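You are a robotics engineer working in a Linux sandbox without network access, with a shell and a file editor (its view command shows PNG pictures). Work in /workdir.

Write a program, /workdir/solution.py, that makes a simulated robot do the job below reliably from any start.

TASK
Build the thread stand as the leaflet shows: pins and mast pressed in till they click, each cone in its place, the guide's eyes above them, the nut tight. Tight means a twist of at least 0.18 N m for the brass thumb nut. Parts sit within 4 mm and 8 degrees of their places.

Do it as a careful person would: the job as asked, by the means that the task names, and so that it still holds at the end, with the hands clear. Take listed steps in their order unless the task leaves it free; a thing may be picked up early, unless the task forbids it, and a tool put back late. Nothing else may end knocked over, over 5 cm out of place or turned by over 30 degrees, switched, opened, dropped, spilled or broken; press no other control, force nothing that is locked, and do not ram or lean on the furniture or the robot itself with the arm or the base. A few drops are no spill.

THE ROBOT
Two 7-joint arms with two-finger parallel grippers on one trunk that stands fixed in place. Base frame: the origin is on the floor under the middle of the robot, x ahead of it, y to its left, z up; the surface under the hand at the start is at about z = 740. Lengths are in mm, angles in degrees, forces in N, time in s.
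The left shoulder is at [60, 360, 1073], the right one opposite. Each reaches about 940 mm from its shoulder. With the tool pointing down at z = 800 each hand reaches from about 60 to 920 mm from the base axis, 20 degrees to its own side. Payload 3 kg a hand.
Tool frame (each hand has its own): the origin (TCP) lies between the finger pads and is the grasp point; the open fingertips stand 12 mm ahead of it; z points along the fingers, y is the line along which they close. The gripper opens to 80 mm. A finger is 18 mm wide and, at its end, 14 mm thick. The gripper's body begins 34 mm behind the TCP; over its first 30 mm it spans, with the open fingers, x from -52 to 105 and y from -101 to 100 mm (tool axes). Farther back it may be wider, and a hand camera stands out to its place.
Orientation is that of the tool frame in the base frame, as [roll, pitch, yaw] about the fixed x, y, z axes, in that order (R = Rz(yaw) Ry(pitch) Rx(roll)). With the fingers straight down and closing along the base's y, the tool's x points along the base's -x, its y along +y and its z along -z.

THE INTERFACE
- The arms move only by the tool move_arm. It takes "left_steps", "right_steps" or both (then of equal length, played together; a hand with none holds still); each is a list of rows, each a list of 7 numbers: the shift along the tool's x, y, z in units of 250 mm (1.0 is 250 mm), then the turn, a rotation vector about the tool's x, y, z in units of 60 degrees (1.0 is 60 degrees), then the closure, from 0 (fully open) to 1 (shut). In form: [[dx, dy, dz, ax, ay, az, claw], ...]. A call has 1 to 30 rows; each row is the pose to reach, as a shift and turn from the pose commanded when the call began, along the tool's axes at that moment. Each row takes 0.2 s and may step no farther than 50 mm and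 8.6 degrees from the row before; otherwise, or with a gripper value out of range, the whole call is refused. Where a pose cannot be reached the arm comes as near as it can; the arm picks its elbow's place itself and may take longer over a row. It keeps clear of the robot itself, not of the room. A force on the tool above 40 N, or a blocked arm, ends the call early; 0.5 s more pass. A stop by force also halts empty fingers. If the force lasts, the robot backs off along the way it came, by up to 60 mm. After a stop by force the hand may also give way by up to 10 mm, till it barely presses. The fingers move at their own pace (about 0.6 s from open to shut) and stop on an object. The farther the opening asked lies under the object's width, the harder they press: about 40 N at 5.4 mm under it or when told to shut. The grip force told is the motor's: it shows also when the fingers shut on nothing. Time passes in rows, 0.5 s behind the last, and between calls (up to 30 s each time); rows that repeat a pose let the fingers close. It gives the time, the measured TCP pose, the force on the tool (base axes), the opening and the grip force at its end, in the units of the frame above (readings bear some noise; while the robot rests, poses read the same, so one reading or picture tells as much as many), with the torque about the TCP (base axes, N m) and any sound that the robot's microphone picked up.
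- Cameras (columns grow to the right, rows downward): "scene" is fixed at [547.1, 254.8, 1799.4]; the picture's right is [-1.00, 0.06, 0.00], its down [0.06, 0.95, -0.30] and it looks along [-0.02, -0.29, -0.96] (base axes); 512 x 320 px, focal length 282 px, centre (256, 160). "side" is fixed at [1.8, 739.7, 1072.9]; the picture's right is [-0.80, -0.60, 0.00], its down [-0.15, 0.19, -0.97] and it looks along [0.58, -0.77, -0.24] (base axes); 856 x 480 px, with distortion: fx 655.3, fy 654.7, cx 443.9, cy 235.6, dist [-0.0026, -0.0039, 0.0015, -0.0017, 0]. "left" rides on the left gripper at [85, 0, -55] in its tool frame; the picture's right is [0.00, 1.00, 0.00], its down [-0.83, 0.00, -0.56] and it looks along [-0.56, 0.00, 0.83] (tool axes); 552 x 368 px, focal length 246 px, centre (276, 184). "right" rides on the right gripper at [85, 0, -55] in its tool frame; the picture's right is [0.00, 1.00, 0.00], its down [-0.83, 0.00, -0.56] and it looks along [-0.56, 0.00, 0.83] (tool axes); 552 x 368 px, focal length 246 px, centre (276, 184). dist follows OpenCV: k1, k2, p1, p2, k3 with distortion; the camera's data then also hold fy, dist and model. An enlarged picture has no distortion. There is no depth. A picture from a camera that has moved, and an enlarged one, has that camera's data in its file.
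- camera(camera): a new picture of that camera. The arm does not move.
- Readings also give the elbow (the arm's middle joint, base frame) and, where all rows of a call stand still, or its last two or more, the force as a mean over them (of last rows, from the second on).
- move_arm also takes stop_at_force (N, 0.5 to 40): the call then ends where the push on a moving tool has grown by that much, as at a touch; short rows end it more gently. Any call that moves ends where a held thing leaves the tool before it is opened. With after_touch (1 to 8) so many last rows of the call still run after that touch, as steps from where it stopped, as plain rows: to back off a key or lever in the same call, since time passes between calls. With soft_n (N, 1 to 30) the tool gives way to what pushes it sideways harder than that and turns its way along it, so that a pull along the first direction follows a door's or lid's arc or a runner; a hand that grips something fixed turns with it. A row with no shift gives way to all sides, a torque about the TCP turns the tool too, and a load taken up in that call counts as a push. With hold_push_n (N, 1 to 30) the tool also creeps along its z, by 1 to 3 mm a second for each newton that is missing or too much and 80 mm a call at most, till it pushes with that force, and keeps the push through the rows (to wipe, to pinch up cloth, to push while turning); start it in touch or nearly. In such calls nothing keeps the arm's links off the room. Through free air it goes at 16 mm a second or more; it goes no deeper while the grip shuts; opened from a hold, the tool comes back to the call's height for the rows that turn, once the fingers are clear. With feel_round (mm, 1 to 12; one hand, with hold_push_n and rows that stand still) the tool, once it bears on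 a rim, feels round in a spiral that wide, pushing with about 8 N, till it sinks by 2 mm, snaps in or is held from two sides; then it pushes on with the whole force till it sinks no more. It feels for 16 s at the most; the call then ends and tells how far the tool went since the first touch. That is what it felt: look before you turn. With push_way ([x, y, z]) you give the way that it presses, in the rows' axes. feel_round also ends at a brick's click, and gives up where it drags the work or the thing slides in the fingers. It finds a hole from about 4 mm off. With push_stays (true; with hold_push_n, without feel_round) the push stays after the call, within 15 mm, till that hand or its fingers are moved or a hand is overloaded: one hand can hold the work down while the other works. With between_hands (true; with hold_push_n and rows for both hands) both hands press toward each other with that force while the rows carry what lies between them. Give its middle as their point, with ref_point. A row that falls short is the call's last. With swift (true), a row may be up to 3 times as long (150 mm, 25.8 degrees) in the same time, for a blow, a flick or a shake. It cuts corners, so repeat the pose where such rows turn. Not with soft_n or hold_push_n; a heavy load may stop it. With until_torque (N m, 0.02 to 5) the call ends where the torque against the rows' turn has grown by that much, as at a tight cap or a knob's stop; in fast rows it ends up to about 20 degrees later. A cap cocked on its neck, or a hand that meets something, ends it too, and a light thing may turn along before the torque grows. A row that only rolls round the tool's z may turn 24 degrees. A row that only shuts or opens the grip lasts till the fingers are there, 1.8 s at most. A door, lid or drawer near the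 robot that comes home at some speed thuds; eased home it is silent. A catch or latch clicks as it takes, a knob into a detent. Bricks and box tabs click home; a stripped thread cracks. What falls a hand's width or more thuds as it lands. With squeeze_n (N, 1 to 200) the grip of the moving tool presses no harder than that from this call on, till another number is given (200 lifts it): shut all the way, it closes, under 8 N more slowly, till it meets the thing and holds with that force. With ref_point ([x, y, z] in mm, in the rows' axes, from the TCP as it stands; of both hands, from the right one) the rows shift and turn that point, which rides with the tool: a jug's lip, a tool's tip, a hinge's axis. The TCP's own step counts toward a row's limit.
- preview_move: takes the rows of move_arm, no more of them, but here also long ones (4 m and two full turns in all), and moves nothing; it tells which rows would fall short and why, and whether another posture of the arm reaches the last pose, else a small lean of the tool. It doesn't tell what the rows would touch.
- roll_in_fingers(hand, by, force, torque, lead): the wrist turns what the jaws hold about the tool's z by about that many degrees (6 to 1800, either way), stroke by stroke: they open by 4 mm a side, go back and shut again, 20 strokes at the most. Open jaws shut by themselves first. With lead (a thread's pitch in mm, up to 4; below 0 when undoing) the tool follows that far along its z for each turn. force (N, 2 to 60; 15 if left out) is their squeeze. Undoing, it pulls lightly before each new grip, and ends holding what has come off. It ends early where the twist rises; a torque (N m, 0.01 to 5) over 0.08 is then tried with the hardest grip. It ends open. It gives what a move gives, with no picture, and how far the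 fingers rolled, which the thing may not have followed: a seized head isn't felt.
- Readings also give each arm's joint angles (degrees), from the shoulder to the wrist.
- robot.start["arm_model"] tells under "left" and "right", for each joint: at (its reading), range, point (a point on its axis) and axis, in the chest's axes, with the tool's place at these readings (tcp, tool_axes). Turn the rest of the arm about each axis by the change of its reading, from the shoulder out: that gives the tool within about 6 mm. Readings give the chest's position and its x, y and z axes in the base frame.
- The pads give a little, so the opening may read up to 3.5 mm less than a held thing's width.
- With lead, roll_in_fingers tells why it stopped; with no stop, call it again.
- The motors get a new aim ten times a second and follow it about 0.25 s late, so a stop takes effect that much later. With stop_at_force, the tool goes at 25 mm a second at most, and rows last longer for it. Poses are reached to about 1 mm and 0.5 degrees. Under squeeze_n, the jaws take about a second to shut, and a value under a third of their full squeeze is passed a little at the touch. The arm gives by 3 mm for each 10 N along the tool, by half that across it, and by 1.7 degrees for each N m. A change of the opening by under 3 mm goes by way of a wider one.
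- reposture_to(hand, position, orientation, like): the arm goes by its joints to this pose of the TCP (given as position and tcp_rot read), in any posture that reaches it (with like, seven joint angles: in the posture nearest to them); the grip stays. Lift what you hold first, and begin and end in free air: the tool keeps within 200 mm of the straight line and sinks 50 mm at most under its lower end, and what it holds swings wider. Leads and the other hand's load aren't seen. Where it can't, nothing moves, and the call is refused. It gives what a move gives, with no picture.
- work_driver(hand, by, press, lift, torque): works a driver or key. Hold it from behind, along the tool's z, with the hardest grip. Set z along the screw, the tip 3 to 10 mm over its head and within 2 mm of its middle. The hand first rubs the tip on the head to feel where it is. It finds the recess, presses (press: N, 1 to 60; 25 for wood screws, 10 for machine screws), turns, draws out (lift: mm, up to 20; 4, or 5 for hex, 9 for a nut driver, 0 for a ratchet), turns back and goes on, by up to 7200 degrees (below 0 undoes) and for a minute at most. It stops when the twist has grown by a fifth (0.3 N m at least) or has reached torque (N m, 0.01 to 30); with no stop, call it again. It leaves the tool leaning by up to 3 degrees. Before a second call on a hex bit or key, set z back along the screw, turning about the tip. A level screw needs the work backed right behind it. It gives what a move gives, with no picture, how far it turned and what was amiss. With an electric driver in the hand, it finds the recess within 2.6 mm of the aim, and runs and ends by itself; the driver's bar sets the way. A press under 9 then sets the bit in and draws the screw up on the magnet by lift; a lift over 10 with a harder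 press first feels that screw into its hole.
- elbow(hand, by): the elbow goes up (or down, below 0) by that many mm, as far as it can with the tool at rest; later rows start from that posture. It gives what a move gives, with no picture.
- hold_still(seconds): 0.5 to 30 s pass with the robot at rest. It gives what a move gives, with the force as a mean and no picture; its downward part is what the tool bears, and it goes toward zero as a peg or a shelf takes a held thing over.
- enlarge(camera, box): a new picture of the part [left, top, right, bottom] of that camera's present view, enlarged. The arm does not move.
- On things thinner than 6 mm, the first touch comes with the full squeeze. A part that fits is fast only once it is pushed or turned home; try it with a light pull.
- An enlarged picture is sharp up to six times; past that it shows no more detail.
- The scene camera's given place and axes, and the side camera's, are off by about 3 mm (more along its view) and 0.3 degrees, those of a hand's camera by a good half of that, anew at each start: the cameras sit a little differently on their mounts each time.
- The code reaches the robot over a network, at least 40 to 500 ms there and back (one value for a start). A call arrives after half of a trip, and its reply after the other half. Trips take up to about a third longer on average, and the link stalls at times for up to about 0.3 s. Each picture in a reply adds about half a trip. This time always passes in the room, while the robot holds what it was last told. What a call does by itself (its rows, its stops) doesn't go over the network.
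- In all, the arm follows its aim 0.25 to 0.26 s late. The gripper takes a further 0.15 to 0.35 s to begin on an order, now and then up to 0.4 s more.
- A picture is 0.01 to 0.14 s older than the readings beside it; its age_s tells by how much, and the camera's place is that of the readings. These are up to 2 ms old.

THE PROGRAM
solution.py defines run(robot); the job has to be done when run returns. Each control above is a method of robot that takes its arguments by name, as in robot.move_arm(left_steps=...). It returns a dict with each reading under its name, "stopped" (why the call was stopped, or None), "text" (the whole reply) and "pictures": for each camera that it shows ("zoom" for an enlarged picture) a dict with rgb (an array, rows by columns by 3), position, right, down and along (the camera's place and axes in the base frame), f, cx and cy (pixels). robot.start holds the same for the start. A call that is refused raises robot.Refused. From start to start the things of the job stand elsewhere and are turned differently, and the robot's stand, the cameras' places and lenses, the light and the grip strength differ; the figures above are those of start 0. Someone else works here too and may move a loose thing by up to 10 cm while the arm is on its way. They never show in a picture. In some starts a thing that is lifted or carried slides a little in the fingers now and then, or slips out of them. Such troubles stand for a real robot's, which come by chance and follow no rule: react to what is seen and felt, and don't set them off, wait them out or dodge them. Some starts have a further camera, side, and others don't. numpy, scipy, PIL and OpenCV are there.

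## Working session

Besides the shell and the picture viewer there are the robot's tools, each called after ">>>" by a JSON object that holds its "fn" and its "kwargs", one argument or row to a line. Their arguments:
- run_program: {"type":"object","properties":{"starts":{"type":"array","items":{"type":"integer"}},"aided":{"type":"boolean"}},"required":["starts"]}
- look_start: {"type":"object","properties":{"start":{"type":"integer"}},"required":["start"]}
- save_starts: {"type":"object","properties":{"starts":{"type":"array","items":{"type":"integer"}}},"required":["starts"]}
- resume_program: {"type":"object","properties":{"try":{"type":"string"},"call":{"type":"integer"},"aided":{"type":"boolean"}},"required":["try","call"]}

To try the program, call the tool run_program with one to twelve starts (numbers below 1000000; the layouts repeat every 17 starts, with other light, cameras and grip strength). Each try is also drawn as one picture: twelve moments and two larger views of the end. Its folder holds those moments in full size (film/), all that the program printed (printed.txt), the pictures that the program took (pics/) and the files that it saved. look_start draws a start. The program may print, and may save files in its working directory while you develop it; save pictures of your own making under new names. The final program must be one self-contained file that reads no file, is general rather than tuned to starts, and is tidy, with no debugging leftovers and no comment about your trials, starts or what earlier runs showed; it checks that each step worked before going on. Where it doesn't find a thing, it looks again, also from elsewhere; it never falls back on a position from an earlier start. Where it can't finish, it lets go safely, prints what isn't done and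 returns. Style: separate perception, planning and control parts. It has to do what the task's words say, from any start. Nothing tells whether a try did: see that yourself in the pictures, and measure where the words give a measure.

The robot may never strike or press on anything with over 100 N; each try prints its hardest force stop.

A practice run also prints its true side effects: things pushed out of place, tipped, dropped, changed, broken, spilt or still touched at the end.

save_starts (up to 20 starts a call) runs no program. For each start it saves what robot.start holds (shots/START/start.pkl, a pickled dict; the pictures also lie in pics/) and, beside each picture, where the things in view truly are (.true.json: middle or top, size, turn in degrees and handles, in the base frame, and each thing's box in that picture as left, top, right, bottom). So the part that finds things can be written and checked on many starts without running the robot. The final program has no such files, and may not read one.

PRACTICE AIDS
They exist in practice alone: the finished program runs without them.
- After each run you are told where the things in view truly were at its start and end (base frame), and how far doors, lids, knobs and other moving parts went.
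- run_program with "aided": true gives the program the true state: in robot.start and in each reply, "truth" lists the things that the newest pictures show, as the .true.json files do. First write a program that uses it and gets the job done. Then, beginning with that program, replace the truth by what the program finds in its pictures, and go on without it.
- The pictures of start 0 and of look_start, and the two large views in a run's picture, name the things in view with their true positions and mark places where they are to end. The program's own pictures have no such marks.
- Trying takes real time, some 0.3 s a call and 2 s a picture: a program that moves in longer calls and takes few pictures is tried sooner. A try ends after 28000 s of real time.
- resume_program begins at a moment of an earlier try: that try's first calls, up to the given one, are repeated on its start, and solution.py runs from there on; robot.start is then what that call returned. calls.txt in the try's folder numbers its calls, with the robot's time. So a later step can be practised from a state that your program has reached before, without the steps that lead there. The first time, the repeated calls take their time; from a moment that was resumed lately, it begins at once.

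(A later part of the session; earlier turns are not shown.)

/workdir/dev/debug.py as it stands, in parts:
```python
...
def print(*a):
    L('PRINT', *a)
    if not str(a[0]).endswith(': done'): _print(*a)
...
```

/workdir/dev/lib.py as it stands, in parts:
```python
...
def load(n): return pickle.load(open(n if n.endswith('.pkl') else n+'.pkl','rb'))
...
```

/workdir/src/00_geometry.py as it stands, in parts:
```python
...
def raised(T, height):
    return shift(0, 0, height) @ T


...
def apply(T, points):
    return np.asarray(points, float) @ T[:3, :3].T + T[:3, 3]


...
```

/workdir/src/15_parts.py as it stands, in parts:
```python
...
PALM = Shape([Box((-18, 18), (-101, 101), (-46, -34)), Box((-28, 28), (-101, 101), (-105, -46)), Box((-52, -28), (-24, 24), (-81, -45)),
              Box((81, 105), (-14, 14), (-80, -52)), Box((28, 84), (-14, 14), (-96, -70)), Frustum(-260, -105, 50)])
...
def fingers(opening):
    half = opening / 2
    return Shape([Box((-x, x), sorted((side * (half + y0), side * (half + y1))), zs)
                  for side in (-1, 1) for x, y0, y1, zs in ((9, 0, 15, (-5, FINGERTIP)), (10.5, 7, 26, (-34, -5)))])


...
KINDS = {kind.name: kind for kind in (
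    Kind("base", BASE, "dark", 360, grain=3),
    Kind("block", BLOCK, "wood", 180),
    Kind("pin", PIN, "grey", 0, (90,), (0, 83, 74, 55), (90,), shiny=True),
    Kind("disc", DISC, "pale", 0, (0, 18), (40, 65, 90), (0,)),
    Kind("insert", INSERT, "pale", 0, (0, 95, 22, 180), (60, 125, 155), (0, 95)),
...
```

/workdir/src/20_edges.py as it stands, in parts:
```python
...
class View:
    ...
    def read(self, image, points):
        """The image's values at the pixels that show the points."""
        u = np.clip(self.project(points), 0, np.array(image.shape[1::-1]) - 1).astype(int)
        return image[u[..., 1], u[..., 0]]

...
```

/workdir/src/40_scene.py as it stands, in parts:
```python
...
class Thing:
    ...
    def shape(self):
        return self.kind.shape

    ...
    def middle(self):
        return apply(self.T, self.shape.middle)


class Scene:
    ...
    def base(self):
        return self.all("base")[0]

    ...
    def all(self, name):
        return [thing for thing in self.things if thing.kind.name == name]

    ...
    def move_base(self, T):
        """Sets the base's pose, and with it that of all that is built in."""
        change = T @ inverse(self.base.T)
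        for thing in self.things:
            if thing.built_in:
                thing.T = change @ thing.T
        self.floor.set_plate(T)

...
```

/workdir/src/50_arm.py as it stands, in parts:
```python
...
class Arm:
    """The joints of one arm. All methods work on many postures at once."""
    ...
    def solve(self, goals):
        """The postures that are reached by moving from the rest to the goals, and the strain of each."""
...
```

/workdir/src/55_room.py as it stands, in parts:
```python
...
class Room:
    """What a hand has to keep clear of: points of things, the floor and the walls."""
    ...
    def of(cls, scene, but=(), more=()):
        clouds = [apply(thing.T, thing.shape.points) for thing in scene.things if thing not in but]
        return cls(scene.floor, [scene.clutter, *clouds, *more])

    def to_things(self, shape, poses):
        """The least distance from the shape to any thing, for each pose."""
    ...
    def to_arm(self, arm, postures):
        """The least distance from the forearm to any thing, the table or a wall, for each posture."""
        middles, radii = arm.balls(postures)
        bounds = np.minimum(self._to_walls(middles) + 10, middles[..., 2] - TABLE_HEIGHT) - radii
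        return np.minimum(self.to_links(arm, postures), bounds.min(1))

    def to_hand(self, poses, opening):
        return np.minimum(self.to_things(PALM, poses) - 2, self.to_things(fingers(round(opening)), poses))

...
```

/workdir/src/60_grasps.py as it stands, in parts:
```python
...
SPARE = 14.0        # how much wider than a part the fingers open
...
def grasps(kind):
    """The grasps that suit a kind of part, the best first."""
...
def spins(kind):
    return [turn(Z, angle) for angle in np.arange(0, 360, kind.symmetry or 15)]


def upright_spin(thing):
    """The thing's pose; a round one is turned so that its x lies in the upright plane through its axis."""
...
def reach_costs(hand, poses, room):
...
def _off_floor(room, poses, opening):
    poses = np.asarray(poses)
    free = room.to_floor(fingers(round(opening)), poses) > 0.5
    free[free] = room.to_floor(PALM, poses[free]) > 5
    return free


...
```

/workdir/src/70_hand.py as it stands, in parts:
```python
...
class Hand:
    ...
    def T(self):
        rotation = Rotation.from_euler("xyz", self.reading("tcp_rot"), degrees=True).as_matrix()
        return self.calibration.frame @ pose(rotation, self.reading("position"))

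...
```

```bash
cd /workdir && cat dev/why.py; cat dev/lib.py; cat dev/debug.py | head -120; cat src/55_room.py
```

```text
__name__='x'; exec(open('/workdir/dev/map.py').read())
from types import SimpleNamespace as NS
def hands_n(s,sc):
    st=load(f'/workdir/shots/{s}/start'); H=[NS(name=n,side=1 if n=='left' else -1,arm=Arm(st['arm_model'][n],pose(np.array(st['chest axes']).T,st['chest position']))) for n in ('left','right')]
    for h in H: h.arm.elbow_limit=sc.floor.mat[1,3]+RIGHT_WALL+200
    return H
def why(s,name,k,top=8):
    sc=scene_n(s); H=hands_n(s,sc); t=sc.all(name)[k]
    if t.shape in (CONE,): sc.things=[x for x in sc.things if x.shape not in (DISC,INSERT)]
    print('==',s,name,t.middle,'axis',t.T[:3,2])
    room=Room.of(sc,but=[t]); itself=Room(sc.floor,[apply(t.T,t.shape.points)]); rows=[]
    for g in grasps(t.kind):
        op=min(80,g.width+SPARE); parts=np.array([upright_spin(t)@x for x in spins(t.kind)]); ok=_off_floor(room,parts@g.T,op)
        G=parts[ok]@g.T
        if not len(G): continue
        for h in H:
            q,st=h.arm.solve(G); ar=room.to_arm(h.arm,q); rc=reach_costs(h,G,room)
            for i in np.flatnonzero(st<1.6):
                path=[raised(G[i],z) for z in (0,10,22,36,55)]
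                rows.append((g.pitch,h.name[0],g.T[2,3],room.to_hand(path,op).min(),itself.to_hand(path,op).min(),st[i],ar[i],rc[i],q[i],G[i]))
    for p in sorted({r[0] for r in rows}):
        r=max((r for r in rows if r[0]==p),key=lambda r:min(r[3]-2,r[4]*4-6,r[6]/2-2,(1-r[5])*20))
        print(f'p{p:4.0f} {r[1]} h{r[2]:.0f} clear {r[3]:.0f} self {r[4]:.0f} strain {r[5]:.2f} arm {r[6]:.0f} cost {r[7]:.1f} q',r[8].round().astype(int),'z',r[9][:3,2])
    return sc,H,t
if len(sys.argv)>1 and sys.argv[0].endswith('why.py'):
    for a in sys.argv[1:]:
        s,n,k=a.split(','); sc,H,t=why(int(s),n,int(k))
    print(H[1].arm.low,H[1].arm.high,H[1].arm.rest)
import glob,pickle,json,sys,os,time
for _f in sorted(glob.glob('/workdir/src/*.py')):
    exec(compile(open(_f).read(),_f,'exec'))
def load(n): return pickle.load(open(n if n.endswith('.pkl') else n+'.pkl','rb'))
def draw(view,items,s=2,gamma=0.7):
    im=cv2.resize((255*(view.rgb/255.)**gamma).astype(np.uint8),None,fx=s,fy=s,interpolation=cv2.INTER_CUBIC)
    for shape,T in items:
        e=EdgeSearch(shape,T,view,3,T[:3,3])
        if not e.count: continue
        for u,w in zip(view.project(e.points),e.support(max(1.2,.5*view.scale(T[:3,3])))):
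            cv2.circle(im,(int((u[0]*s-.5)*16),int((u[1]*s-.5)*16)),14,(0,255,255) if w>0.35 else (255,0,0),-1,cv2.LINE_AA,4)
    return im
def show(ims,cols=2,out='/workdir/pics/t.png'):
    h=max(i.shape[0] for i in ims); w=max(i.shape[1] for i in ims)
    W=np.zeros((h*((len(ims)+cols-1)//cols),w*cols,3),np.uint8)
    for k,i in enumerate(ims): W[(k//cols)*h:(k//cols)*h+i.shape[0],(k%cols)*w:(k%cols)*w+i.shape[1]]=i
    cv2.imwrite(out,W[...,::-1])
np.set_printoptions(precision=2,suppress=True,linewidth=170)
CAL=load('/workdir/data/cal') if os.path.exists('/workdir/data/cal.pkl') else {}
@cache
def ccal(s,hand):
    V=[View(v['pic']) for v in load(f'/workdir/data/survey{s}')['views'] if v['hand']==hand]
    return Calibration(CAL[s][hand],shift(0,0,749-CAL[s][hand+'mat'][2,3]),mat_colour(V))
def cview(p,hand,s): return View(p,ccal(s,hand))
def close(name,s=7):
    p=load(glob.glob(f'/workdir/runs/01[0-4]_start7/{name}.pkl')[0]); v=cview(p,p['hand'],s); v.p=p; return v
def truth_of(v,name): return [(o['centre'],o['yaw'],o['tilt']) for o in v.p['state'].get('truth',[]) if name in o['name']]
def survey(s):
    d=load(f'/workdir/data/survey{s}'); V=[cview(v['pic'],v['hand'],s) for v in d['views']]
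    T={}
    for src in [d['start']['truth']]+[v['truth'] for v in d['views']]:
        for o in src or []:
            if not any(o['name']==p['name'] and norm(np.array(o['centre'])-p['centre'])<12 for p in T.values()): T[len(T)]=o
    st=load(f'/workdir/shots/{s}/start')
    m0=find_mat([View(st['pictures'][k]) for k in ('scene','left','right')])
    mat=fit_edges(MAT,m0,V,25,prior([30,30,.1],[.01,.01,4]),finest=2.5).T
    return V,Floor(mat),list(T.values()),d
NAME={'base':'stand base','pin':'pin','disc':'disc','insert':'insert','red cone':'red','yellow cone':'yellow','blue cone':'blue','mast':'mast','guide':'guide','nut':'nut'}
def unpack(p):
    v=View(dict(rgb=cv2.imdecode(p['png'],1),right=X,down=Y,along=Z,position=[0,0,0],f=p['f'],cx=p['centre'][0],cy=p['centre'][1]))
    v.camera,v.told,v.doubt=p['camera'],p['told'],p.get('doubt',.25)
    if 'green' in p: v.green=p['green']
    else:
        g=mat_colour([v]) if v.tints['green'].mean()>.05 else MAT_GREEN; v.green=g*(p['level']+2)/g[1]; del v.__dict__['tints']
    v.blockers=[(T,KINDS[n].shape if n in KINDS else PALM if n=='palm' else fingers(round(n))) for T,n in p['blockers']]
    return v


# ---- development hooks ----
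import pickle, time, traceback, os, sys
cv2.setNumThreads(1)
_log = open('log.txt', 'w'); _S = dict(calls=0, n=0, job=None, cpu=time.process_time())
def L(*a):
    _log.write(' '.join(str(np.round(x, 2) if isinstance(x, (np.ndarray, float)) else x) for x in a) + '\n'); _log.flush()
_print = print
def print(*a):
    L('PRINT', *a)
    if not str(a[0]).endswith(': done'): _print(*a)
_call = Body.call
def _traced(self, control, **k):
    r = _call(self, control, **k); _S['calls'] += 1
    if control == 'enlarge': _S['truth'] = (_S.get('truth', []) + [r.get('truth') or []])[-15:]
    if control not in ('enlarge', 'camera'):
        h = 'left' if 'left_steps' in k or k.get('hand') == 'left' else 'right'
        opts = {a: b for a, b in k.items() if 'steps' not in a and a not in ('push_way', 'like', 'position', 'orientation', 'hand')}
        extra = [l for l in r['text'].split('\n') if not l.startswith(('left_', 'right_', 'chest', 'time', 'truth', 'left joints', 'right joints', 'stopped', 'stops so far'))]
        L(f"  c{_S['calls']} t{r['time']:.0f}", h[0], control[:4], len(k.get(h + '_steps', [])), opts or '', r[h + '_position'], 'F', r[h + '_force'], 'op', r[h + '_opening'], f"g{r[h + '_finger_force']:.0f}", 'ey', round(r[h + '_elbow'][1]), r['stopped'] or '', ' | '.join(extra)[:200])
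    return r
Body.call = _traced
def _draw(im, view, shape, T):
    e = EdgeSearch(shape, T, view, 6, T[:3, 3])
    if e.count:
        for u, w in zip(view.project(e.points), e.support(max(1.2, .5 * view.scale(T[:3, 3])))):
            cv2.circle(im, (int((u[0] - .5) * 16), int((u[1] - .5) * 16)), 14, (0, 255, 255) if w > 0.35 else (255, 0, 0), -1, cv2.LINE_AA, 4)
def _truth(kind, T, back=1):
    key = {'base': 'stand base', 'red cone': 'red', 'yellow cone': 'yellow', 'blue cone': 'blue'}.get(kind.name, kind.name)
    c = apply(T, kind.shape.middle); t = [o for o in sum(_S.get('truth', [])[-back:], []) if key in o['name']]
    if not t: return ''
    o = min(t, key=lambda o: norm(c - o['centre'])); return f"ERR {np.round(c - o['centre'], 1)} tilt {o['tilt']}"
_measure = measure
def measure(estimates, views, scene):
    out = _measure(estimates, views, scene); _S['n'] += 1; who = sys._getframe(1).f_code.co_name[-4:]
    tag = f"f{_S['n']:03d}"; os.makedirs('fits', exist_ok=True); rows = []
    for e0, e in zip(estimates, out):
        kind = e.thing.kind; d = difference(e.T, e0.T, kind.shape); sd = np.sqrt(np.diag(np.linalg.inv(e.belief)))[:3]
        L(tag, who, kind.name, f'r {e.rating:.2f} seen {e.seen:.2f} at', e.T[:3, 3], 'd', d[:3], np.degrees(d[3:]).round(1), 'sd', sd.round(1), f'tilt {angle_between(e.T[:3, 2], Z):.1f}', _truth(kind, e.T))
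    ims = []
    for v in views:
        im = (255 * (v.rgb / 255.) ** .7).astype(np.uint8)
        for e in out: _draw(im, v.behind(scene.blockers(but=[e.thing])), e.thing.shape, e.T)
        ims.append(im[::-1, ::-1])
    cv2.imwrite(f'fits/{tag}_{who}_{out[0].thing.kind.name.replace(" ", "")}.jpg', np.hstack(ims)[..., ::-1])
    pickle.dump(dict(things=[(t.kind.name, t.T) for t in scene.things], est=[(scene.things.index(e.thing), e.T, e.belief, e.others) for e in estimates], out=[e.T for e in out],
                     mat=scene.floor.mat, views=[_pack(v) for v in views]), open(f'fits/{tag}.pkl', 'wb'))
    return out
def _shape_name(s):
    return next((k.name for k in KINDS.values() if k.shape is s), 'palm' if s is PALM else 2 * abs(s.solids[0].high[1]) if hasattr(s.solids[0], 'high') else None)
def _pack(v):
    return dict(png=cv2.imencode('.png', v.rgb)[1], camera=v.camera, told=v.told, f=v.f, centre=v.centre, green=v.green, doubt=v.doubt, blockers=[(T, _shape_name(s)) for T, s in v.blockers])
_plan = plan_step
def plan_step(*a):
    t0 = time.process_time(); p = _plan(*a)
    L('PLAN', None if p is None else f"{p.thing.kind.name} {p.thing.middle.round()} {'seat' if p.seat else 'push' if p.goal is None else 'detour'} {p.hand.name} cost {p.cost:.2f} pitch {p.grasp.pitch} h {p.grasp.T[2,3]:.0f} op {p.opening:.0f} slide {p.slide} out {p.way_out.round()} pick y {heading((p.part@p.grasp.T)[:3,1]):.0f}", '' if p is None or p.goal is None else f"place z {(p.goal@p.grasp.T)[:3,2].round(2)}", f'{time.process_time()-t0:.0f}s')
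    return p
_stock = Finder.take_stock
def _stock2(self, views, *a, **k):
    t0 = time.process_time(); L('STOCK', len(views), a, [n for n in STOCK if self.lack(n) > 0]); old = list(self.scene.things); seen = sum(_S.get('truth', [])[-len(views):], []); _stock(self, views, *a, **k); _S['n'] += 1
    pickle.dump(dict(views=[_pack(v) for v in views], mat=self.scene.floor.mat, args=a, truth=list({(o['name'], *np.round(o['centre'], -1)): o for o in seen}.values()), known=[(t.kind.name, t.T) for t in old]), open(f"stock{_S['n']:03d}.pkl", 'wb'))
    for t in self.scene.things:
        if t not in old: L('FOUND', t.kind.name, f'{t.rating:.2f}', t.middle, f'tilt {angle_between(t.T[:3, 2], Z):.0f} head {heading(t.T[:3, 0]):.1f}', _truth(t.kind, t.T, 15), f'{time.process_time() - t0:.0f}s')
Finder.take_stock = _stock2
_exam = Finder.examine
def _exam2(self, thing):
    r0, m0 = thing.rating, thing.middle; look = self.crew.look_closely; kept = []
    self.crew.look_closely = lambda t: kept.extend(look(t)) or kept
    try: ok = _exam(self, thing)
    finally: del self.crew.look_closely
    _S['n'] += 1; os.makedirs('fits', exist_ok=True); tag = f"f{_S['n']:03d}"; ims = []
    L(tag, 'EXAM', thing.kind.name, ok, len(kept), f'r {r0:.2f}->{thing.rating:.2f}', m0.round(), '->', thing.middle.round(1), f'tilt {angle_between(thing.T[:3, 2], Z):.0f}', _truth(thing.kind, thing.T, 2))
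    for v in kept:
        im = (255 * (v.rgb / 255.) ** .7).astype(np.uint8); _draw(im, v.behind(self.scene.blockers(but=[thing])), thing.shape, thing.T); ims.append(im[::-1, ::-1])
    if ims: cv2.imwrite(f'fits/{tag}_exam.jpg', np.hstack(ims)[..., ::-1])
    pickle.dump(dict(things=[(t.kind.name, t.T) for t in self.scene.things if t is not thing], thing=(thing.kind.name, thing.T), mat=self.scene.floor.mat, views=[_pack(v) for v in kept]), open(f'fits/{tag}.pkl', 'wb'))
    return ok
Finder.examine = _exam2
_adv = Job.advance
def _advance(self, step, failed):
    sc = self.scene
    L('STEP', step.title, 'call', _S['calls'], 'cpu', round(time.process_time() - _S['cpu']))
    pickle.dump(dict(calls=_S['calls'], mat=sc.floor.mat, clutter=sc.clutter, things=[(t.kind.name, t.T, t.rating, t.built_in) for t in sc.things],
                     done={s.title: sc.things.index(s.thing) for g in self.groups for s in g if s.thing},
                     hands=[(vars(h.calibration), h.asked_opening) for h in self.crew.hands], time=self.crew.body.readings['time'], arms=[vars(h.arm) for h in self.crew.hands]), open(f"state{_S['calls']:04d}.pkl", 'wb'))
    return _adv(self, step, failed)
Job.advance = _advance
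_init = Job.__init__
def _init2(self, robot):
    _init(self, robot); _S['job'] = self
    if robot.start['time'] > 1:
        s = pickle.load(open(RESUME, 'rb'))
        for h, a in zip(self.crew.hands, s.get('arms', [])): h.arm.__dict__.update(a)
Job.__init__ = _init2
_begin = Finder.begin
def _begin2(self):
    job = _S['job']
    if job.crew.body.readings['time'] < 1: return _begin(self)
    s = pickle.load(open(RESUME, 'rb')); _S['calls'] = s['calls']; job.crew.set_scene(s['mat']); sc = job.scene; sc.clutter = s['clutter']
    sc.things = [Thing(KINDS[n], T, r, b) for n, T, r, b in s['things']]
    for g in job.groups:
        for st in g:
            if st.title in s['done']: st.thing = sc.things[s['done'][st.title]]
    sc.move_base(sc.base.T)
    for h, (c, o) in zip(job.crew.hands, s['hands']): h.calibration, h.asked_opening = Calibration(c["mount"], c["frame"], c.get("green", MAT_GREEN * c.get("level", 100) / 100)), o
    if 'AFTER' in globals(): AFTER(job)
Finder.begin = _begin2
_run = run
def run(robot):
    try: _run(robot)
    except Exception: L(traceback.format_exc()); _print(traceback.format_exc()[-600:])
    L('END cpu', round(time.process_time() - _S['cpu']))


# ======================================================================================
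# Planning: keeping clear of things
# ======================================================================================

FAR = 40.0          # clearances are not told apart beyond this
# The room round the table, from the mat's middle: walls behind it and to its right, a cabinet at its left end.
BACK_WALL, RIGHT_WALL, CABINET_FRONT, CABINET_SIDE = 560.0, -630.0, 70.0, 625.0


class Room:
    """What a hand has to keep clear of: points of things, the floor and the walls."""

    def __init__(self, floor, clouds):
        self.floor = floor
        self.points = np.vstack([np.full((1, 3), 1e5), *clouds]).astype(np.float32)
        self.tree, self.squares = cKDTree(self.points), (self.points ** 2).sum(1)

    @classmethod
    def of(cls, scene, but=(), more=()):
        clouds = [apply(thing.T, thing.shape.points) for thing in scene.things if thing not in but]
        return cls(scene.floor, [scene.clutter, *clouds, *more])

    def to_things(self, shape, poses):
        """The least distance from the shape to any thing, for each pose."""
        low, high = shape.points.min(0) - FAR, shape.points.max(0) + FAR
        distances = np.full(len(poses), FAR)
        for i, T in enumerate(poses):
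            middle = apply(T, shape.middle).astype(np.float32)
            near = self.points[self.squares - self.points @ (2 * middle) < (shape.radius + FAR) ** 2 - middle @ middle]
            near = (near - T[:3, 3]) @ T[:3, :3]
            x, y, z = ((near > low) & (near < high)).T
            near = near[x & y & z]
            if len(near):
                distances[i] = min(shape.distance(near).min(), FAR)
        return distances

    def to_floor(self, shape, poses):
        """The least height of the shape above the floor, or its distance to a wall, for each pose."""
        poses = np.asarray(poses)
        points = shape.corners @ poses[:, :3, :3].transpose(0, 2, 1) + poses[:, None, :3, 3]
        return np.minimum(points[..., 2] - self.floor.height(points, 2.0), self._to_walls(points)).min(1)

    def _to_walls(self, points):
        x, y, _ = np.moveaxis(points - self.floor.mat[:3, 3], -1, 0)
        return np.min([BACK_WALL - x, y - RIGHT_WALL, np.maximum(CABINET_FRONT - x, CABINET_SIDE - y)], 0)

    def to_links(self, arm, postures):
        """The least distance from the forearm to any thing, for each posture."""
        middles, radii = arm.balls(postures)
        return (self.tree.query(middles, distance_upper_bound=150)[0] - radii).min(1)

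    def to_arm(self, arm, postures):
        """The least distance from the forearm to any thing, the table or a wall, for each posture."""
        middles, radii = arm.balls(postures)
        bounds = np.minimum(self._to_walls(middles) + 10, middles[..., 2] - TABLE_HEIGHT) - radii
        return np.minimum(self.to_links(arm, postures), bounds.min(1))

    def to_hand(self, poses, opening):
        return np.minimum(self.to_things(PALM, poses) - 2, self.to_things(fingers(round(opening)), poses))

    def to_all(self, arm, posture, T):
        """The least distance of the open hand and its forearm to anything."""
        return min(self.to_hand([T], FULL_OPENING)[0], self.to_floor(PALM, [T])[0], self.to_floor(fingers(FULL_OPENING), [T])[0],
                   self.to_arm(arm, posture[None])[0] + 10)


def arm_cloud(arm, posture, tool, opening):
    """Points on a hand and its forearm."""
    middles, radii = arm.balls(posture[None])
    ball = unit(Box((-1, 1), (-1, 1), (-1, 1)).surface(0.35))
    return np.vstack([apply(tool, PALM.points), apply(tool, fingers(round(opening)).points), *(m + r * ball for m, r in zip(middles[0], radii))])


def parking(side, floor):
    """Where the hand of that side (1 is left) waits, out of the other's way."""
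    return shift(380, max(side * 540, floor.mat[1, 3] + RIGHT_WALL + 130), 1120) @ DOWN


@dataclass
class Load:
    thing: Thing
    held: np.ndarray        # its pose in the tool frame
    width: float

    def __post_init__(self):
        self.taken = self.held


@dataclass
class Route:
    clearance: float = -np.inf      # the least on the way; less is entered for awkward postures
    poses: list = ()
    postures: np.ndarray = None


def route(arm, posture, start, goal, room, opening, load=None, margin=22.0, lowest=880.0):
    """A route up from the start, across at the lowest free height, and down to the goal; with the margin if any has that."""
    (final,), (least_strain,) = arm.solve([goal])

    def clearances(poses):
        shapes = [(PALM, poses), (fingers(round(opening)), poses)] + ([(load.thing.shape, [T @ load.held for T in poses])] if load else [])
        return np.min([np.minimum(room.to_things(*s), room.to_floor(*s)) for s in shapes], 0)

    def crossings(a, b, first):
        """Poses from a to b, with rough postures where the arm is not just to follow them."""
        straight = line(a, b, 45, arm.roll_sign * (final[6] - posture[6]))
        yield straight, None
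        last = arm.approach(final[None], b[None], 8)[0]
        steps = np.linspace(first, last, 2 + max(len(straight), int(np.abs(last - first).max() / 7.5)))[1:]
        by_joints = [*arm.forward(steps[:-1])[0], b]
        yield [pose(T[:3, :3], p) for T, p in zip(by_joints, np.linspace(a[:3, 3], b[:3, 3], len(steps) + 1)[1:])], steps
        yield by_joints, steps
        for x in (-110, -10):
            bow = np.sin(np.linspace(0, np.pi, len(straight) + 1)[1:]) * (room.floor.mat[0, 3] + x - (a[0, 3] + b[0, 3]) / 2)
            yield [shift(offset) @ T for offset, T in zip(bow, straight)], None

    def ease(poses, postures):
        """What is left of the margin for the arm's links and joints."""
        strains = arm.strain(postures, np.array(poses))
        if strains.max() >= 2 or np.abs(np.diff(postures, axis=0)).max() > 40:
            return -np.inf
        places = np.array(poses)[:, :3, 3]
        strays = np.linalg.norm(arm.forward((postures[1:] + postures[:-1]) / 2)[0][:, :3, 3] - (places[1:] + places[:-1]) / 2, axis=1)
        return min(room.to_arm(arm, postures).min() + 10, margin - 20 * (strains.max() - 1.3), margin + 6 - strays.max(initial=0) / 2,
                   margin - 40 * (strains[-1] - max(least_strain + 0.1, 0.95)), margin + 3 - np.abs(postures[-1] - final).max() / 15)

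    allowed = np.minimum(clearances([start, goal]) - 3, margin)
    best = Route()
    for height in np.arange(max(min(start[2, 3], goal[2, 3]), lowest), 1290, 35):
        a, b = (at_height(T, max(height, T[2, 3])) for T in (start, goal))
        up, down = line(start, a, 40), line(b, goal, 40)
        shortfall = min((clearances(up) - allowed[0]).min(), (clearances(down) - allowed[1]).min(), 0)
        rising = arm.follow(posture, up)
        for across, rough in crossings(a, b, rising[-1]):
            clearance = min(clearances(across).min(), margin + shortfall)
            if clearance > best.clearance + 0.5:
                crossing = arm.follow(rising[-1], across) if rough is None else arm.approach(rough, np.array(across), 5)
                poses, postures = up + across + down, np.vstack([rising, crossing, arm.follow(crossing[-1], down)])
                new = [True] + [sum(gap(A, B)) > 0.01 for A, B in zip(poses, poses[1:])]
                found = Route(min(clearance, ease(poses, postures)), list(itertools.compress(poses, new)), postures[new])
                best = max(best, found, key=lambda route: route.clearance)
            if best.clearance > margin - 1:
                return best
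    return best


def looking_at(target, azimuth, slant, distance, off_axis=0.0):
    """The tool pose whose camera sees the target along that azimuth and slant from the vertical.

    The target shows by off_axis from the picture's middle toward the fingers.
    """
    T = turn(Z, azimuth) @ DOWN @ turn(Y, 34.2 - slant + off_axis)
    way = apply(turn(Z, azimuth), [np.sin(np.radians(slant)), 0, -np.cos(np.radians(slant))])
    T[:3, 3] = target - distance * way - T[:3, :3] @ CAMERA[:3, 3]
    return T


def station(arm, room, target, azimuth, slant, distance):
    """A free pose within reach from which the camera looks at the target about that way, or None."""
    changes = sorted(((more, turned, share) for more in (0, 7, 14, 21, -10) for turned in (0, 20, -20, 40, -40) for share in (1, 0.88, 1.15)),
                     key=lambda c: abs(c[0]) + abs(c[1]) / 2 + 70 * abs(c[2] - 1))
    poses = [looking_at(target, azimuth + turned, slant + more, distance * share) for more, turned, share in changes]
    postures, strains = arm.solve(poses)
    return next((T for T, posture, strain in zip(poses, postures, strains) if strain < 0.9 and room.to_all(arm, posture, T) > 25), None)


def in_picture(tool, point):
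    """Whether the hand camera's picture shows the point, well inside and off the fingers' sides."""
    x, y, depth = apply(inverse(tool @ CAMERA), point)
    return abs(x) < (0.7 if y < 0.1 * depth else 0.25) * depth and -0.65 * depth < y < 0.5 * depth


def sight(eye, target, subjects, blockers, reach=30.0):
    """The least share, over the subjects, of their edges round the target that can be seen from the eye."""
    shares = []
    for thing in subjects:
        points = apply(thing.T, thing.shape.edges(apply(inverse(thing.T), eye))[0])
        distances = np.linalg.norm(points - target, axis=1)
        points = points[distances < distances.min(initial=1e3) + reach]
        others = [b for b in blockers if b[1] is not thing.shape or b[0] is not thing.T]
        shares.append(unhidden(points, eye, others).sum() / (len(points) + 1))
    return 0.7 * min(shares) + 0.3 * np.mean(shares)


def viewpoints(arm, now, target, subjects, blockers, room, eyes, slants=(50, 65, 80)):
    """Tool poses from which a free hand sees the subjects at the target, the best first.

    It is better to look from another side than the eyes that have looked already.
    """
    poses = [now] + [looking_at(target, azimuth, slant, distance, 18 if slant > 40 else 5)
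                     for azimuth in range(0, 360, 20) for slant in slants for distance in (300, 390, 480)]
    postures, strains = arm.solve(poses)
    rated = []
    for T, posture, strain in zip(poses, postures, strains):
        eye = (T @ CAMERA)[:3, 3]
        if strain > 0.9 or not in_picture(T, target) or norm(eye - target) > 500:
            continue
        clear = room.to_all(arm, posture, T)
        if clear > 25:
            apart = min([np.sin(np.radians(angle_between(eye - target, other - target))) for other in eyes], default=1)
            effort = 0.3 * strain + (FAR - clear) / 100 + norm(eye - target) / 1500 + (0.12 + gap(T, now)[0] / 4000) * (T is not now)
            rated.append((effort - 1.5 * sight(eye, target, subjects, blockers) - 0.9 * apart, T))
    return [T for _, T in sorted(rated, key=lambda r: r[0])]
```

View /workdir/runs/039_start214/film.png

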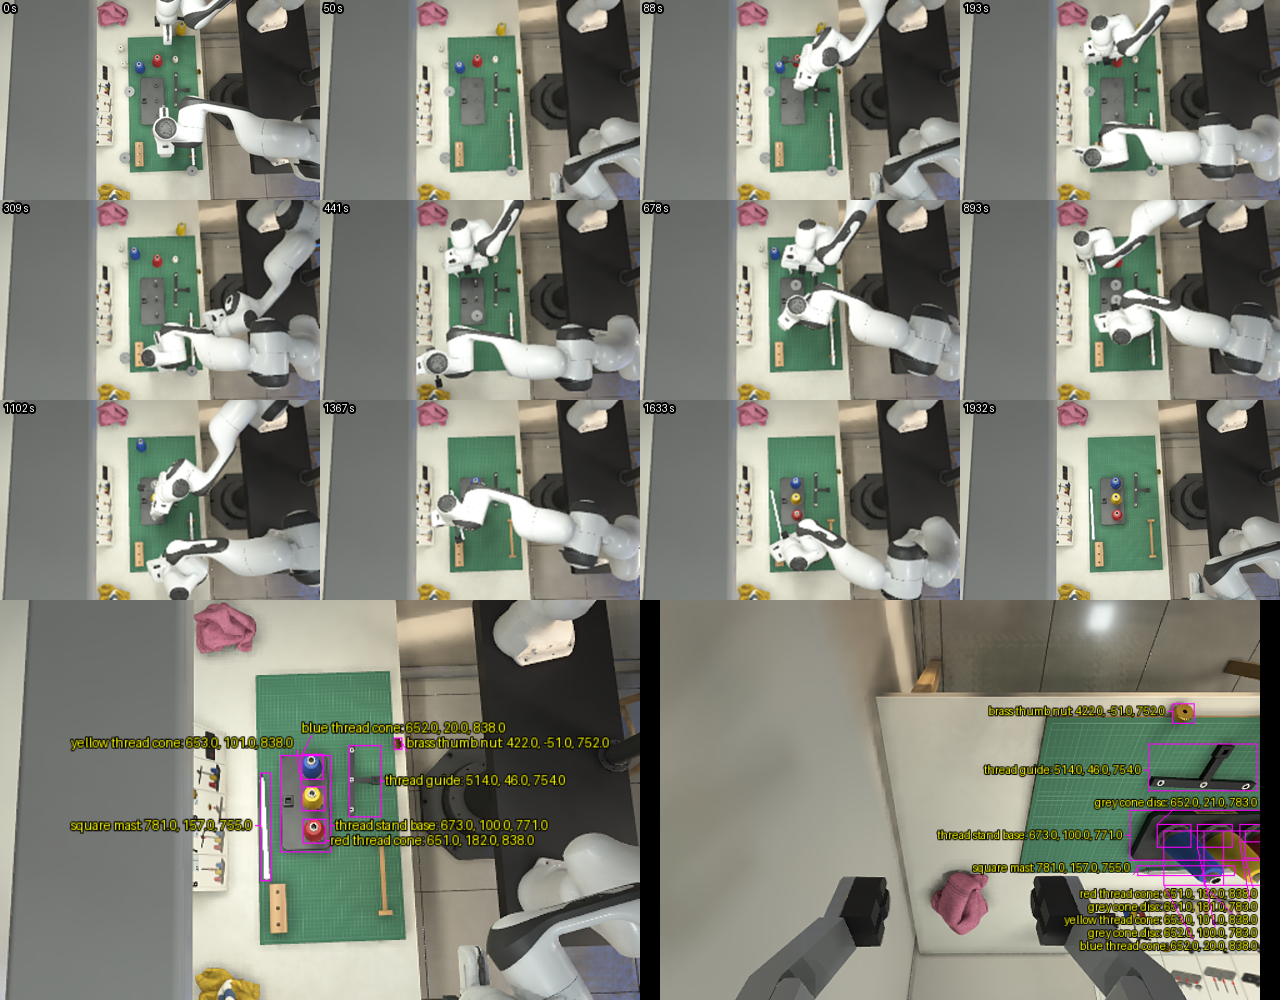

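```bash
cd /workdir && export OMP_NUM_THREADS=1 OPENBLAS_NUM_THREADS=1 && cat > /tmp/w214.py <<'EOF'
__name__='x'; exec(open('/workdir/dev/lib.py').read())
from types import SimpleNamespace as NS
def state(f):
    s=load(f); sc=Scene(s['mat']); sc.clutter=s['clutter']; sc.things=[Thing(KINDS[n],T,r,b) for n,T,r,b in s['things']]; sc.move_base(sc.base.T)
    H=[]
    for n,a in zip(('left','right'),s['arms']):
        arm=Arm.__new__(Arm); arm.__dict__.update(a); H.append(NS(name=n,side=1 if n=='left' else -1,arm=arm))
    return sc,H
def why(sc,H,t):
    print('==',t.middle,'axis',t.T[:3,2], 'x',t.T[:3,0])
    room=Room.of(sc,but=[t]); itself=Room(sc.floor,[apply(t.T,t.shape.points)]); rows=[]
    for g in grasps(t.kind):
        op=min(80,g.width+SPARE); parts=np.array([upright_spin(t)@x for x in spins(t.kind)]); ok=_off_floor(room,parts@g.T,op)
        G=parts[ok]@g.T
        if not len(G): continue
        for h in H:
            q,st=h.arm.solve(G); ar=room.to_arm(h.arm,q); rc=reach_costs(h,G,room)
            for i in range(len(G)):
                path=[raised(G[i],z) for z in (0,10,22,36,55)]
                print(f'p{g.pitch:4.0f} {h.name[0]} h{g.T[2,3]:.0f} palm {room.to_things(PALM,path).min():.0f} fing {room.to_things(fingers(round(op)),path).min():.0f} self {itself.to_hand(path,op).min():.0f} strain {st[i]:.2f} arm {ar[i]:.0f} cost {rc[i]:.1f}', G[i][:3,3].round(),G[i][:3,2])
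if len(sys.argv)>1:
  for f in sys.argv[1:]:
    sc,H=state(f'/workdir/runs/039_start214/state{f}.pkl')
    for t in sc.things: print(t.kind.name,t.middle.round(),end='; ')
    print()
    if sc.all('mast'): why(sc,H,sc.all('mast')[0])
EOF
grep -a -n -E "STEP mast|INJ|STEP" runs/039_start214/log.txt | tail -16; python3 /tmp/w214.py 0529 0718 | cut -c1-260 | awk '!/ r h/' 
```

```text
388:STEP middle insert call 367 cpu 250
415:STEP right insert call 392 cpu 257
442:STEP red cone call 417 cpu 264
469:STEP yellow cone call 442 cpu 274
496:STEP blue cone call 467 cpu 279
527:STEP red cone call 496 cpu 287
562:STEP mast call 529 cpu 296
589:STEP mast call 554 cpu 321
608:STEP mast call 573 cpu 341
630:STEP mast call 595 cpu 350
652:STEP mast call 616 cpu 391
674:STEP mast call 637 cpu 442
700:STEP mast call 663 cpu 498
722:STEP mast call 684 cpu 535
732:STEP mast call 691 cpu 555
759:STEP guide call 718 cpu 596
leaflet [959. 113. 875.]; base [674. 100. 770.]; block [748. 370. 764.]; yellow cone [651. 100. 837.]; mast [478. 295. 769.]; guide [514.  46. 754.]; disc [652. 180. 782.]; disc [652. 100. 782.]; insert [652. 181. 805.]; insert [651.  20. 806.]; nut [422. -51.
== [478.34 294.88 768.84] axis [-0. -1. -0.] x [ 0. -0.  1.]
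p  90 l h170 palm 40 fing 40 self 7 strain 0.56 arm 172 cost 0.7 [478. 266. 772.] [-0.  0. -1.]
p -90 l h170 palm 40 fing 40 self 7 strain 0.50 arm 172 cost 0.6 [478. 266. 772.] [-0.  0. -1.]
p  70 l h171 palm 40 fing 40 self 7 strain 1.30 arm 176 cost inf [478. 265. 772.] [-0.    0.34 -0.94]
p -70 l h171 palm 40 fing 40 self 7 strain 0.11 arm 173 cost 0.3 [478. 265. 772.] [-0.    0.34 -0.94]
p 110 l h169 palm 40 fing 40 self 7 strain 0.59 arm 180 cost 0.7 [478. 267. 772.] [-0.   -0.34 -0.94]
p  90 l h170 palm 40 fing 40 self 7 strain 0.57 arm 176 cost 0.7 [478. 266. 776.] [-0.  0. -1.]
p -90 l h170 palm 40 fing 40 self 7 strain 0.51 arm 176 cost 0.6 [478. 266. 776.] [-0.  0. -1.]
p  90 l h140 palm 40 fing 40 self 7 strain 0.52 arm 172 cost 0.6 [478. 296. 772.] [-0.  0. -1.]
p -90 l h140 palm 40 fing 40 self 7 strain 0.53 arm 172 cost 0.7 [478. 296. 772.] [-0.  0. -1.]
p  90 l h205 palm 40 fing 40 self 7 strain 0.70 arm 171 cost 0.8 [478. 231. 772.] [-0.  0. -1.]
p -90 l h205 palm 40 fing 40 self 7 strain 0.45 arm 172 cost 0.6 [478. 231. 772.] [-0.  0. -1.]
p  70 l h173 palm 40 fing 40 self 7 strain 1.30 arm 180 cost inf [478. 264. 776.] [-0.    0.34 -0.94]
p -70 l h173 palm 40 fing 40 self 7 strain 0.11 arm 177 cost 0.3 [478. 264. 776.] [-0.    0.34 -0.94]
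p 110 l h167 palm 40 fing 40 self 7 strain 0.57 arm 183 cost 0.7 [478. 269. 776.] [-0.   -0.34 -0.94]
p  70 l h141 palm 40 fing 40 self 7 strain 1.30 arm 176 cost inf [478. 295. 772.] [-0.    0.34 -0.94]
p -70 l h141 palm 40 fing 40 self 7 strain 0.21 arm 173 cost 0.4 [478. 295. 772.] [-0.    0.34 -0.94]
p 110 l h139 palm 40 fing 40 self 7 strain 0.53 arm 180 cost 0.7 [478. 297. 772.] [-0.   -0.34 -0.94]
p  70 l h206 palm 40 fing 40 self 7 strain 1.28 arm 177 cost inf [478. 230. 772.] [-0.    0.34 -0.94]
p -70 l h206 palm 40 fing 40 self 7 strain 0.01 arm 175 cost 0.1 [478. 230. 772.] [-0.    0.34 -0.94]
p 110 l h204 palm 40 fing 40 self 7 strain 0.65 arm 178 cost 0.8 [478. 232. 772.] [-0.   -0.34 -0.94]
p  90 l h140 palm 40 fing 40 self 7 strain 0.52 arm 176 cost 0.7 [478. 296. 776.] [-0.  0. -1.]
p -90 l h140 palm 40 fing 40 self 7 strain 0.54 arm 176 cost 0.7 [478. 296. 776.] [-0.  0. -1.]
p  90 l h205 palm 40 fing 40 self 7 strain 0.71 arm 175 cost 0.8 [478. 231. 776.] [-0.  0. -1.]
p -90 l h205 palm 40 fing 40 self 7 strain 0.46 arm 176 cost 0.6 [478. 231. 776.] [-0.  0. -1.]
p  90 l h95 palm 40 fing 40 self 7 strain 0.54 arm 172 cost 0.7 [478. 341. 772.] [-0.  0. -1.]
p -90 l h95 palm 40 fing 40 self 7 strain 0.55 arm 172 cost 0.7 [478. 341. 772.] [-0.  0. -1.]
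p  70 l h143 palm 40 fing 40 self 7 strain 1.30 arm 179 cost inf [478. 294. 776.] [-0.    0.34 -0.94]
p -70 l h143 palm 40 fing 40 self 7 strain 0.19 arm 176 cost 0.3 [478. 294. 776.] [-0.    0.34 -0.94]
p 110 l h137 palm 40 fing 40 self 7 strain 0.52 arm 184 cost 0.6 [478. 299. 776.] [-0.   -0.34 -0.94]
p  70 l h208 palm 40 fing 40 self 7 strain 1.30 arm 181 cost inf [478. 229. 776.] [-0.    0.34 -0.94]
p -70 l h208 palm 40 fing 40 self 7 strain 0.02 arm 179 cost 0.2 [478. 229. 776.] [-0.    0.34 -0.94]
p 110 l h202 palm 40 fing 40 self 7 strain 0.63 arm 182 cost 0.8 [478. 234. 776.] [-0.   -0.34 -0.94]
p  70 l h96 palm 40 fing 40 self 7 strain 2.07 arm 159 cost inf [478. 340. 772.] [-0.    0.34 -0.94]
p -70 l h96 palm 40 fing 40 self 7 strain 0.34 arm 171 cost 0.5 [478. 340. 772.] [-0.    0.34 -0.94]
p 110 l h94 palm 40 fing 40 self 7 strain 0.43 arm 182 cost 0.6 [478. 342. 772.] [-0.   -0.34 -0.94]
p  90 l h95 palm 40 fing 40 self 7 strain 0.55 arm 176 cost 0.7 [478. 341. 776.] [-0.  0. -1.]
p -90 l h95 palm 40 fing 40 self 7 strain 0.56 arm 176 cost 0.7 [478. 341. 776.] [-0.  0. -1.]
p -50 l h210 palm 39 fing 40 self 3 strain 0.00 arm 164 cost 0.2 [478. 226. 774.] [-0.    0.64 -0.76]
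p  70 l h98 palm 40 fing 40 self 7 strain 2.09 arm 163 cost inf [478. 339. 776.] [-0.    0.34 -0.94]
p -70 l h98 palm 40 fing 40 self 7 strain 0.32 arm 175 cost 0.5 [478. 339. 776.] [-0.    0.34 -0.94]
p 110 l h92 palm 40 fing 40 self 7 strain 0.42 arm 185 cost 0.5 [478. 344. 776.] [-0.   -0.34 -0.94]
leaflet [959. 113. 875.]; base [674. 100. 770.]; block [748. 370. 764.]; yellow cone [651. 100. 837.]; guide [515.  46. 754.]; disc [652. 180. 782.]; disc [652. 100. 782.]; insert [652. 181. 805.]; insert [651.  20. 806.]; nut [422. -51. 752.]; pin [652. 181. 
== [781.69 157.23 754.51] axis [ 0.04 -1.   -0.  ] x [ 0.11  0.01 -0.99]
```

```bash
cd /workdir && export OMP_NUM_THREADS=1 OPENBLAS_NUM_THREADS=1 && python3 /tmp/w214.py 0554 0616 | cut -c1-160 | awk '!/ r h/' | head -70; sed -n 1,200p src/30_mat.py | grep -n -A45 "class Floor"
```

```text
leaflet [959. 113. 875.]; base [674. 100. 770.]; block [748. 370. 764.]; yellow cone [651. 100. 837.]; guide [515.  45. 754.]; disc [652. 180. 782.]; disc [652.
== [750.7  184.53 755.52] axis [ 0.22 -0.97 -0.  ] x [ 0.07  0.02 -1.  ]
leaflet [959. 113. 875.]; base [674. 100. 770.]; block [748. 370. 764.]; yellow cone [651. 100. 837.]; guide [515.  46. 754.]; disc [652. 180. 782.]; disc [652.
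== [762.2  161.42 754.62] axis [ 0.18 -0.98 -0.  ] x [ 0.09  0.02 -1.  ]
```

```bash
cd /workdir && export OMP_NUM_THREADS=1 OPENBLAS_NUM_THREADS=1 && cat dev/ed.py && grep -n "Kind(" -A1 src/15_parts.py | cut -c1-200 && grep -n "class Kind" -A28 src/15_parts.py && grep -n "upright_spin" src/*.py && cat src/45_closeups.py | head -90
```

```text
def sub(f,a,b):
    f='/workdir/'+f; s=open(f).read(); assert s.count(a)==1,(f,a[:60],s.count(a)); open(f,'w').write(s.replace(a,b))
def block(f,start,end,new):
    f='/workdir/'+f; s=open(f).read(); i=s.index(start); j=s.index(end,i) if end else len(s); open(f,'w').write(s[:i]+new+s[j:])
117:    Kind("base", BASE, "dark", 360, grain=3),
118:    Kind("block", BLOCK, "wood", 180),
119:    Kind("pin", PIN, "grey", 0, (90,), (0, 83, 74, 55), (90,), shiny=True),
120:    Kind("disc", DISC, "pale", 0, (0, 18), (40, 65, 90), (0,)),
121:    Kind("insert", INSERT, "pale", 0, (0, 95, 22, 180), (60, 125, 155), (0, 95)),
122:    *(Kind(f"{colour} cone", CONE, colour, 0, (0, 96, 52, 20, 74), (118,), (0, 96)) for colour in ("red", "yellow", "blue")),
123:    Kind("mast", MAST, "pale", 90, (90,), (0, 85, 76, 62), (90,), grain=2, shiny=True),
124:    Kind("guide", GUIDE, "dark", 360, (0,), (10, 30, 60), (0,), grain=2),
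125:    Kind("nut", NUT, "yellow", 0, (0, 45, 180, 20, 90), (68, 115, 140, 160), (0, 90)),
126:    Kind("leaflet", LEAFLET, "pale", 360))}
100:class Kind:
101-    name: str
102-    shape: Shape
103-    tint: str
104-    symmetry: float     # the turn round its z after which it looks the same; 0 if it is round
105-    tilts: tuple = (0,)     # how far it may lean when loose
106-    falls: tuple = ()   # how far else it may lean after a fall
107-    rests: tuple = ()   # the tilts at which it may be left on the mat, the handiest first
108-    grain: int = 1      # how coarsely it may be searched for
109-    shiny: bool = False
110-
111-    def is_level(self, T):
112-        """Whether the part at that pose stands or lies level."""
113-        return np.abs(T[2, :3] if self.symmetry else T[2, 2]).max() > 0.9995 or self.shape is PIN and abs(T[2, 2]) < 0.03
114-
115-
116-KINDS = {kind.name: kind for kind in (
117-    Kind("base", BASE, "dark", 360, grain=3),
118-    Kind("block", BLOCK, "wood", 180),
119-    Kind("pin", PIN, "grey", 0, (90,), (0, 83, 74, 55), (90,), shiny=True),
120-    Kind("disc", DISC, "pale", 0, (0, 18), (40, 65, 90), (0,)),
121-    Kind("insert", INSERT, "pale", 0, (0, 95, 22, 180), (60, 125, 155), (0, 95)),
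122-    *(Kind(f"{colour} cone", CONE, colour, 0, (0, 96, 52, 20, 74), (118,), (0, 96)) for colour in ("red", "yellow", "blue")),
123-    Kind("mast", MAST, "pale", 90, (90,), (0, 85, 76, 62), (90,), grain=2, shiny=True),
124-    Kind("guide", GUIDE, "dark", 360, (0,), (10, 30, 60), (0,), grain=2),
125-    Kind("nut", NUT, "yellow", 0, (0, 45, 180, 20, 90), (68, 115, 140, 160), (0, 90)),
126-    Kind("leaflet", LEAFLET, "pale", 360))}
src/60_grasps.py:89:def upright_spin(thing):
src/60_grasps.py:100:    T = upright_spin(thing)
src/60_grasps.py:162:    parts = np.array([raised(upright_spin(thing), sunk) @ spin for spin in spins(thing.kind)])


# ======================================================================================
# Perception: close looks at things whose place is nearly known
# ======================================================================================


@dataclass
class Estimate:
    thing: Thing
    T: np.ndarray
    belief: np.ndarray      # information matrix of a shift and a turn about the shape's middle
    others: tuple = ()      # further poses that it may have
    rating: float = 0.0     # of the view that bears it out best
    seen: float = 0.0


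def loosened(belief, shift_sigma, turn_sigma=0.05):
    return np.linalg.inv(np.linalg.inv(belief) + np.linalg.inv(prior(shift_sigma, turn_sigma)))


def resting_estimate(thing, reach=5.0):
    flat = thing.kind.is_level(thing.T)
    return Estimate(thing, thing.T, prior([reach, reach, 0.6 if flat else 1], [0.3, 0.3, reach / 2] if flat else 3))


def post_estimate(thing):
    """A pin or the mast stands in its hole, where it may lean a little."""
    lean = np.degrees(2.5 / (2 * thing.shape.middle[2]))
    upright = aligned(thing.T, Z)
    others = [upright] + [upright @ turn(apply(turn(Z, angle), X), 1.3 * lean) for angle in range(0, 360, 60)]
    return Estimate(thing, thing.T, prior(0.9, [lean, lean, 1], lever=thing.T[:3, 3] - thing.middle), others)


def held_estimate(load, tool):
    """A part in the fingers may have slid along them or turned between them.

    Pictures tell less about a shiny part, so each measure of it starts afresh from how it was taken.
    """
    thing = load.thing
    swings, wobble = np.degrees([-7, 0, 7] / np.float64(max(thing.shape.radius, 20))), min(1.5, 90 / thing.shape.radius)
    others = [tool @ shift(x, 0, z) @ turn(Y, a) @ load.held for x in (-8, 0, 8) for z in (-8, 0, 8) for a in swings]
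    T = tool @ (load.taken if thing.kind.shiny else load.held)
    return Estimate(thing, T, prior([4, 0.5, 4], [wobble, 5, wobble], tool, tool[:3, 3] - apply(T, thing.shape.middle)), others)


def seated_estimate(thing, depth):
    """A part that was let go may have been caught above its seat."""
    return Estimate(thing, thing.T, prior([2, 2, 3], 3), [raised(thing.T, height) for height in np.arange(6, depth + 6, 6)])


def possible_fits(estimate, view):
    """Fits to one view: from the estimate's pose, and unless that one is good, from its other poses."""
    kind, belief = estimate.thing.kind, loosened(estimate.belief, view.doubt)
    fits = [best_fit(kind, [estimate.T], [view], 4, belief)]
    if fits[0].seen > 0.05 and fits[0].score < 0.62:
        fits += [best_fit(kind, [T], [view], 4 if len(estimate.others) > 7 else 2, belief) for T in estimate.others]
    return fits


def conflict(estimate, fits, views):
    """How badly the fits agree with the estimate and with each other, as a sum of squares."""
    terms = [(loosened(0.3 * fit.firmness + 1e-4 * estimate.belief, view.doubt), difference(fit.T, estimate.T, estimate.thing.shape))
             for fit, view in zip(fits, views)]
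    mean = np.linalg.solve(estimate.belief + sum(H for H, _ in terms), sum(H @ d for H, d in terms))
    return mean @ estimate.belief @ mean + sum((d - mean) @ H @ (d - mean) for H, d in terms)


def fit_views(estimate, views):
    """One fit for each view: together they suit the pictures best, with the least conflict."""
    choices = itertools.product(*(possible_fits(estimate, view) for view in views))
    return max(choices, key=lambda fits: sum(fit.rating for fit in fits) - 0.01 * min(conflict(estimate, fits, views), 15))


def measure(estimates, views, scene):
    """The estimates, improved by the views.

    Each view may be shifted as a whole, as far as it is in doubt, so that it counts mainly for
    how the things lie to each other.
    """
    fits = [fit_views(e, [view.behind(scene.blockers(but=[e.thing])) for view in views]) for e in estimates]
    first, size = 6 * len(estimates), 6 * len(estimates) + 3 * len(views)
    known = np.diag(np.r_[np.zeros(first), np.repeat([view.doubt ** -2 for view in views], 3)])
    terms = []
    for i, estimate in enumerate(estimates):
        known[6 * i:6 * i + 6, 6 * i:6 * i + 6] = estimate.belief
        for k, fit in enumerate(fits[i]):
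            A = np.eye(6, size, 6 * i) + np.vstack([np.eye(3, size, first + 3 * k), np.zeros((3, size))])
            terms.append((A, 0.3 * fit.firmness * np.clip(5 * fit.rating - 0.8, 0, 1), difference(fit.T, estimate.T, estimate.thing.shape)))
    weights = np.ones(len(terms))
```

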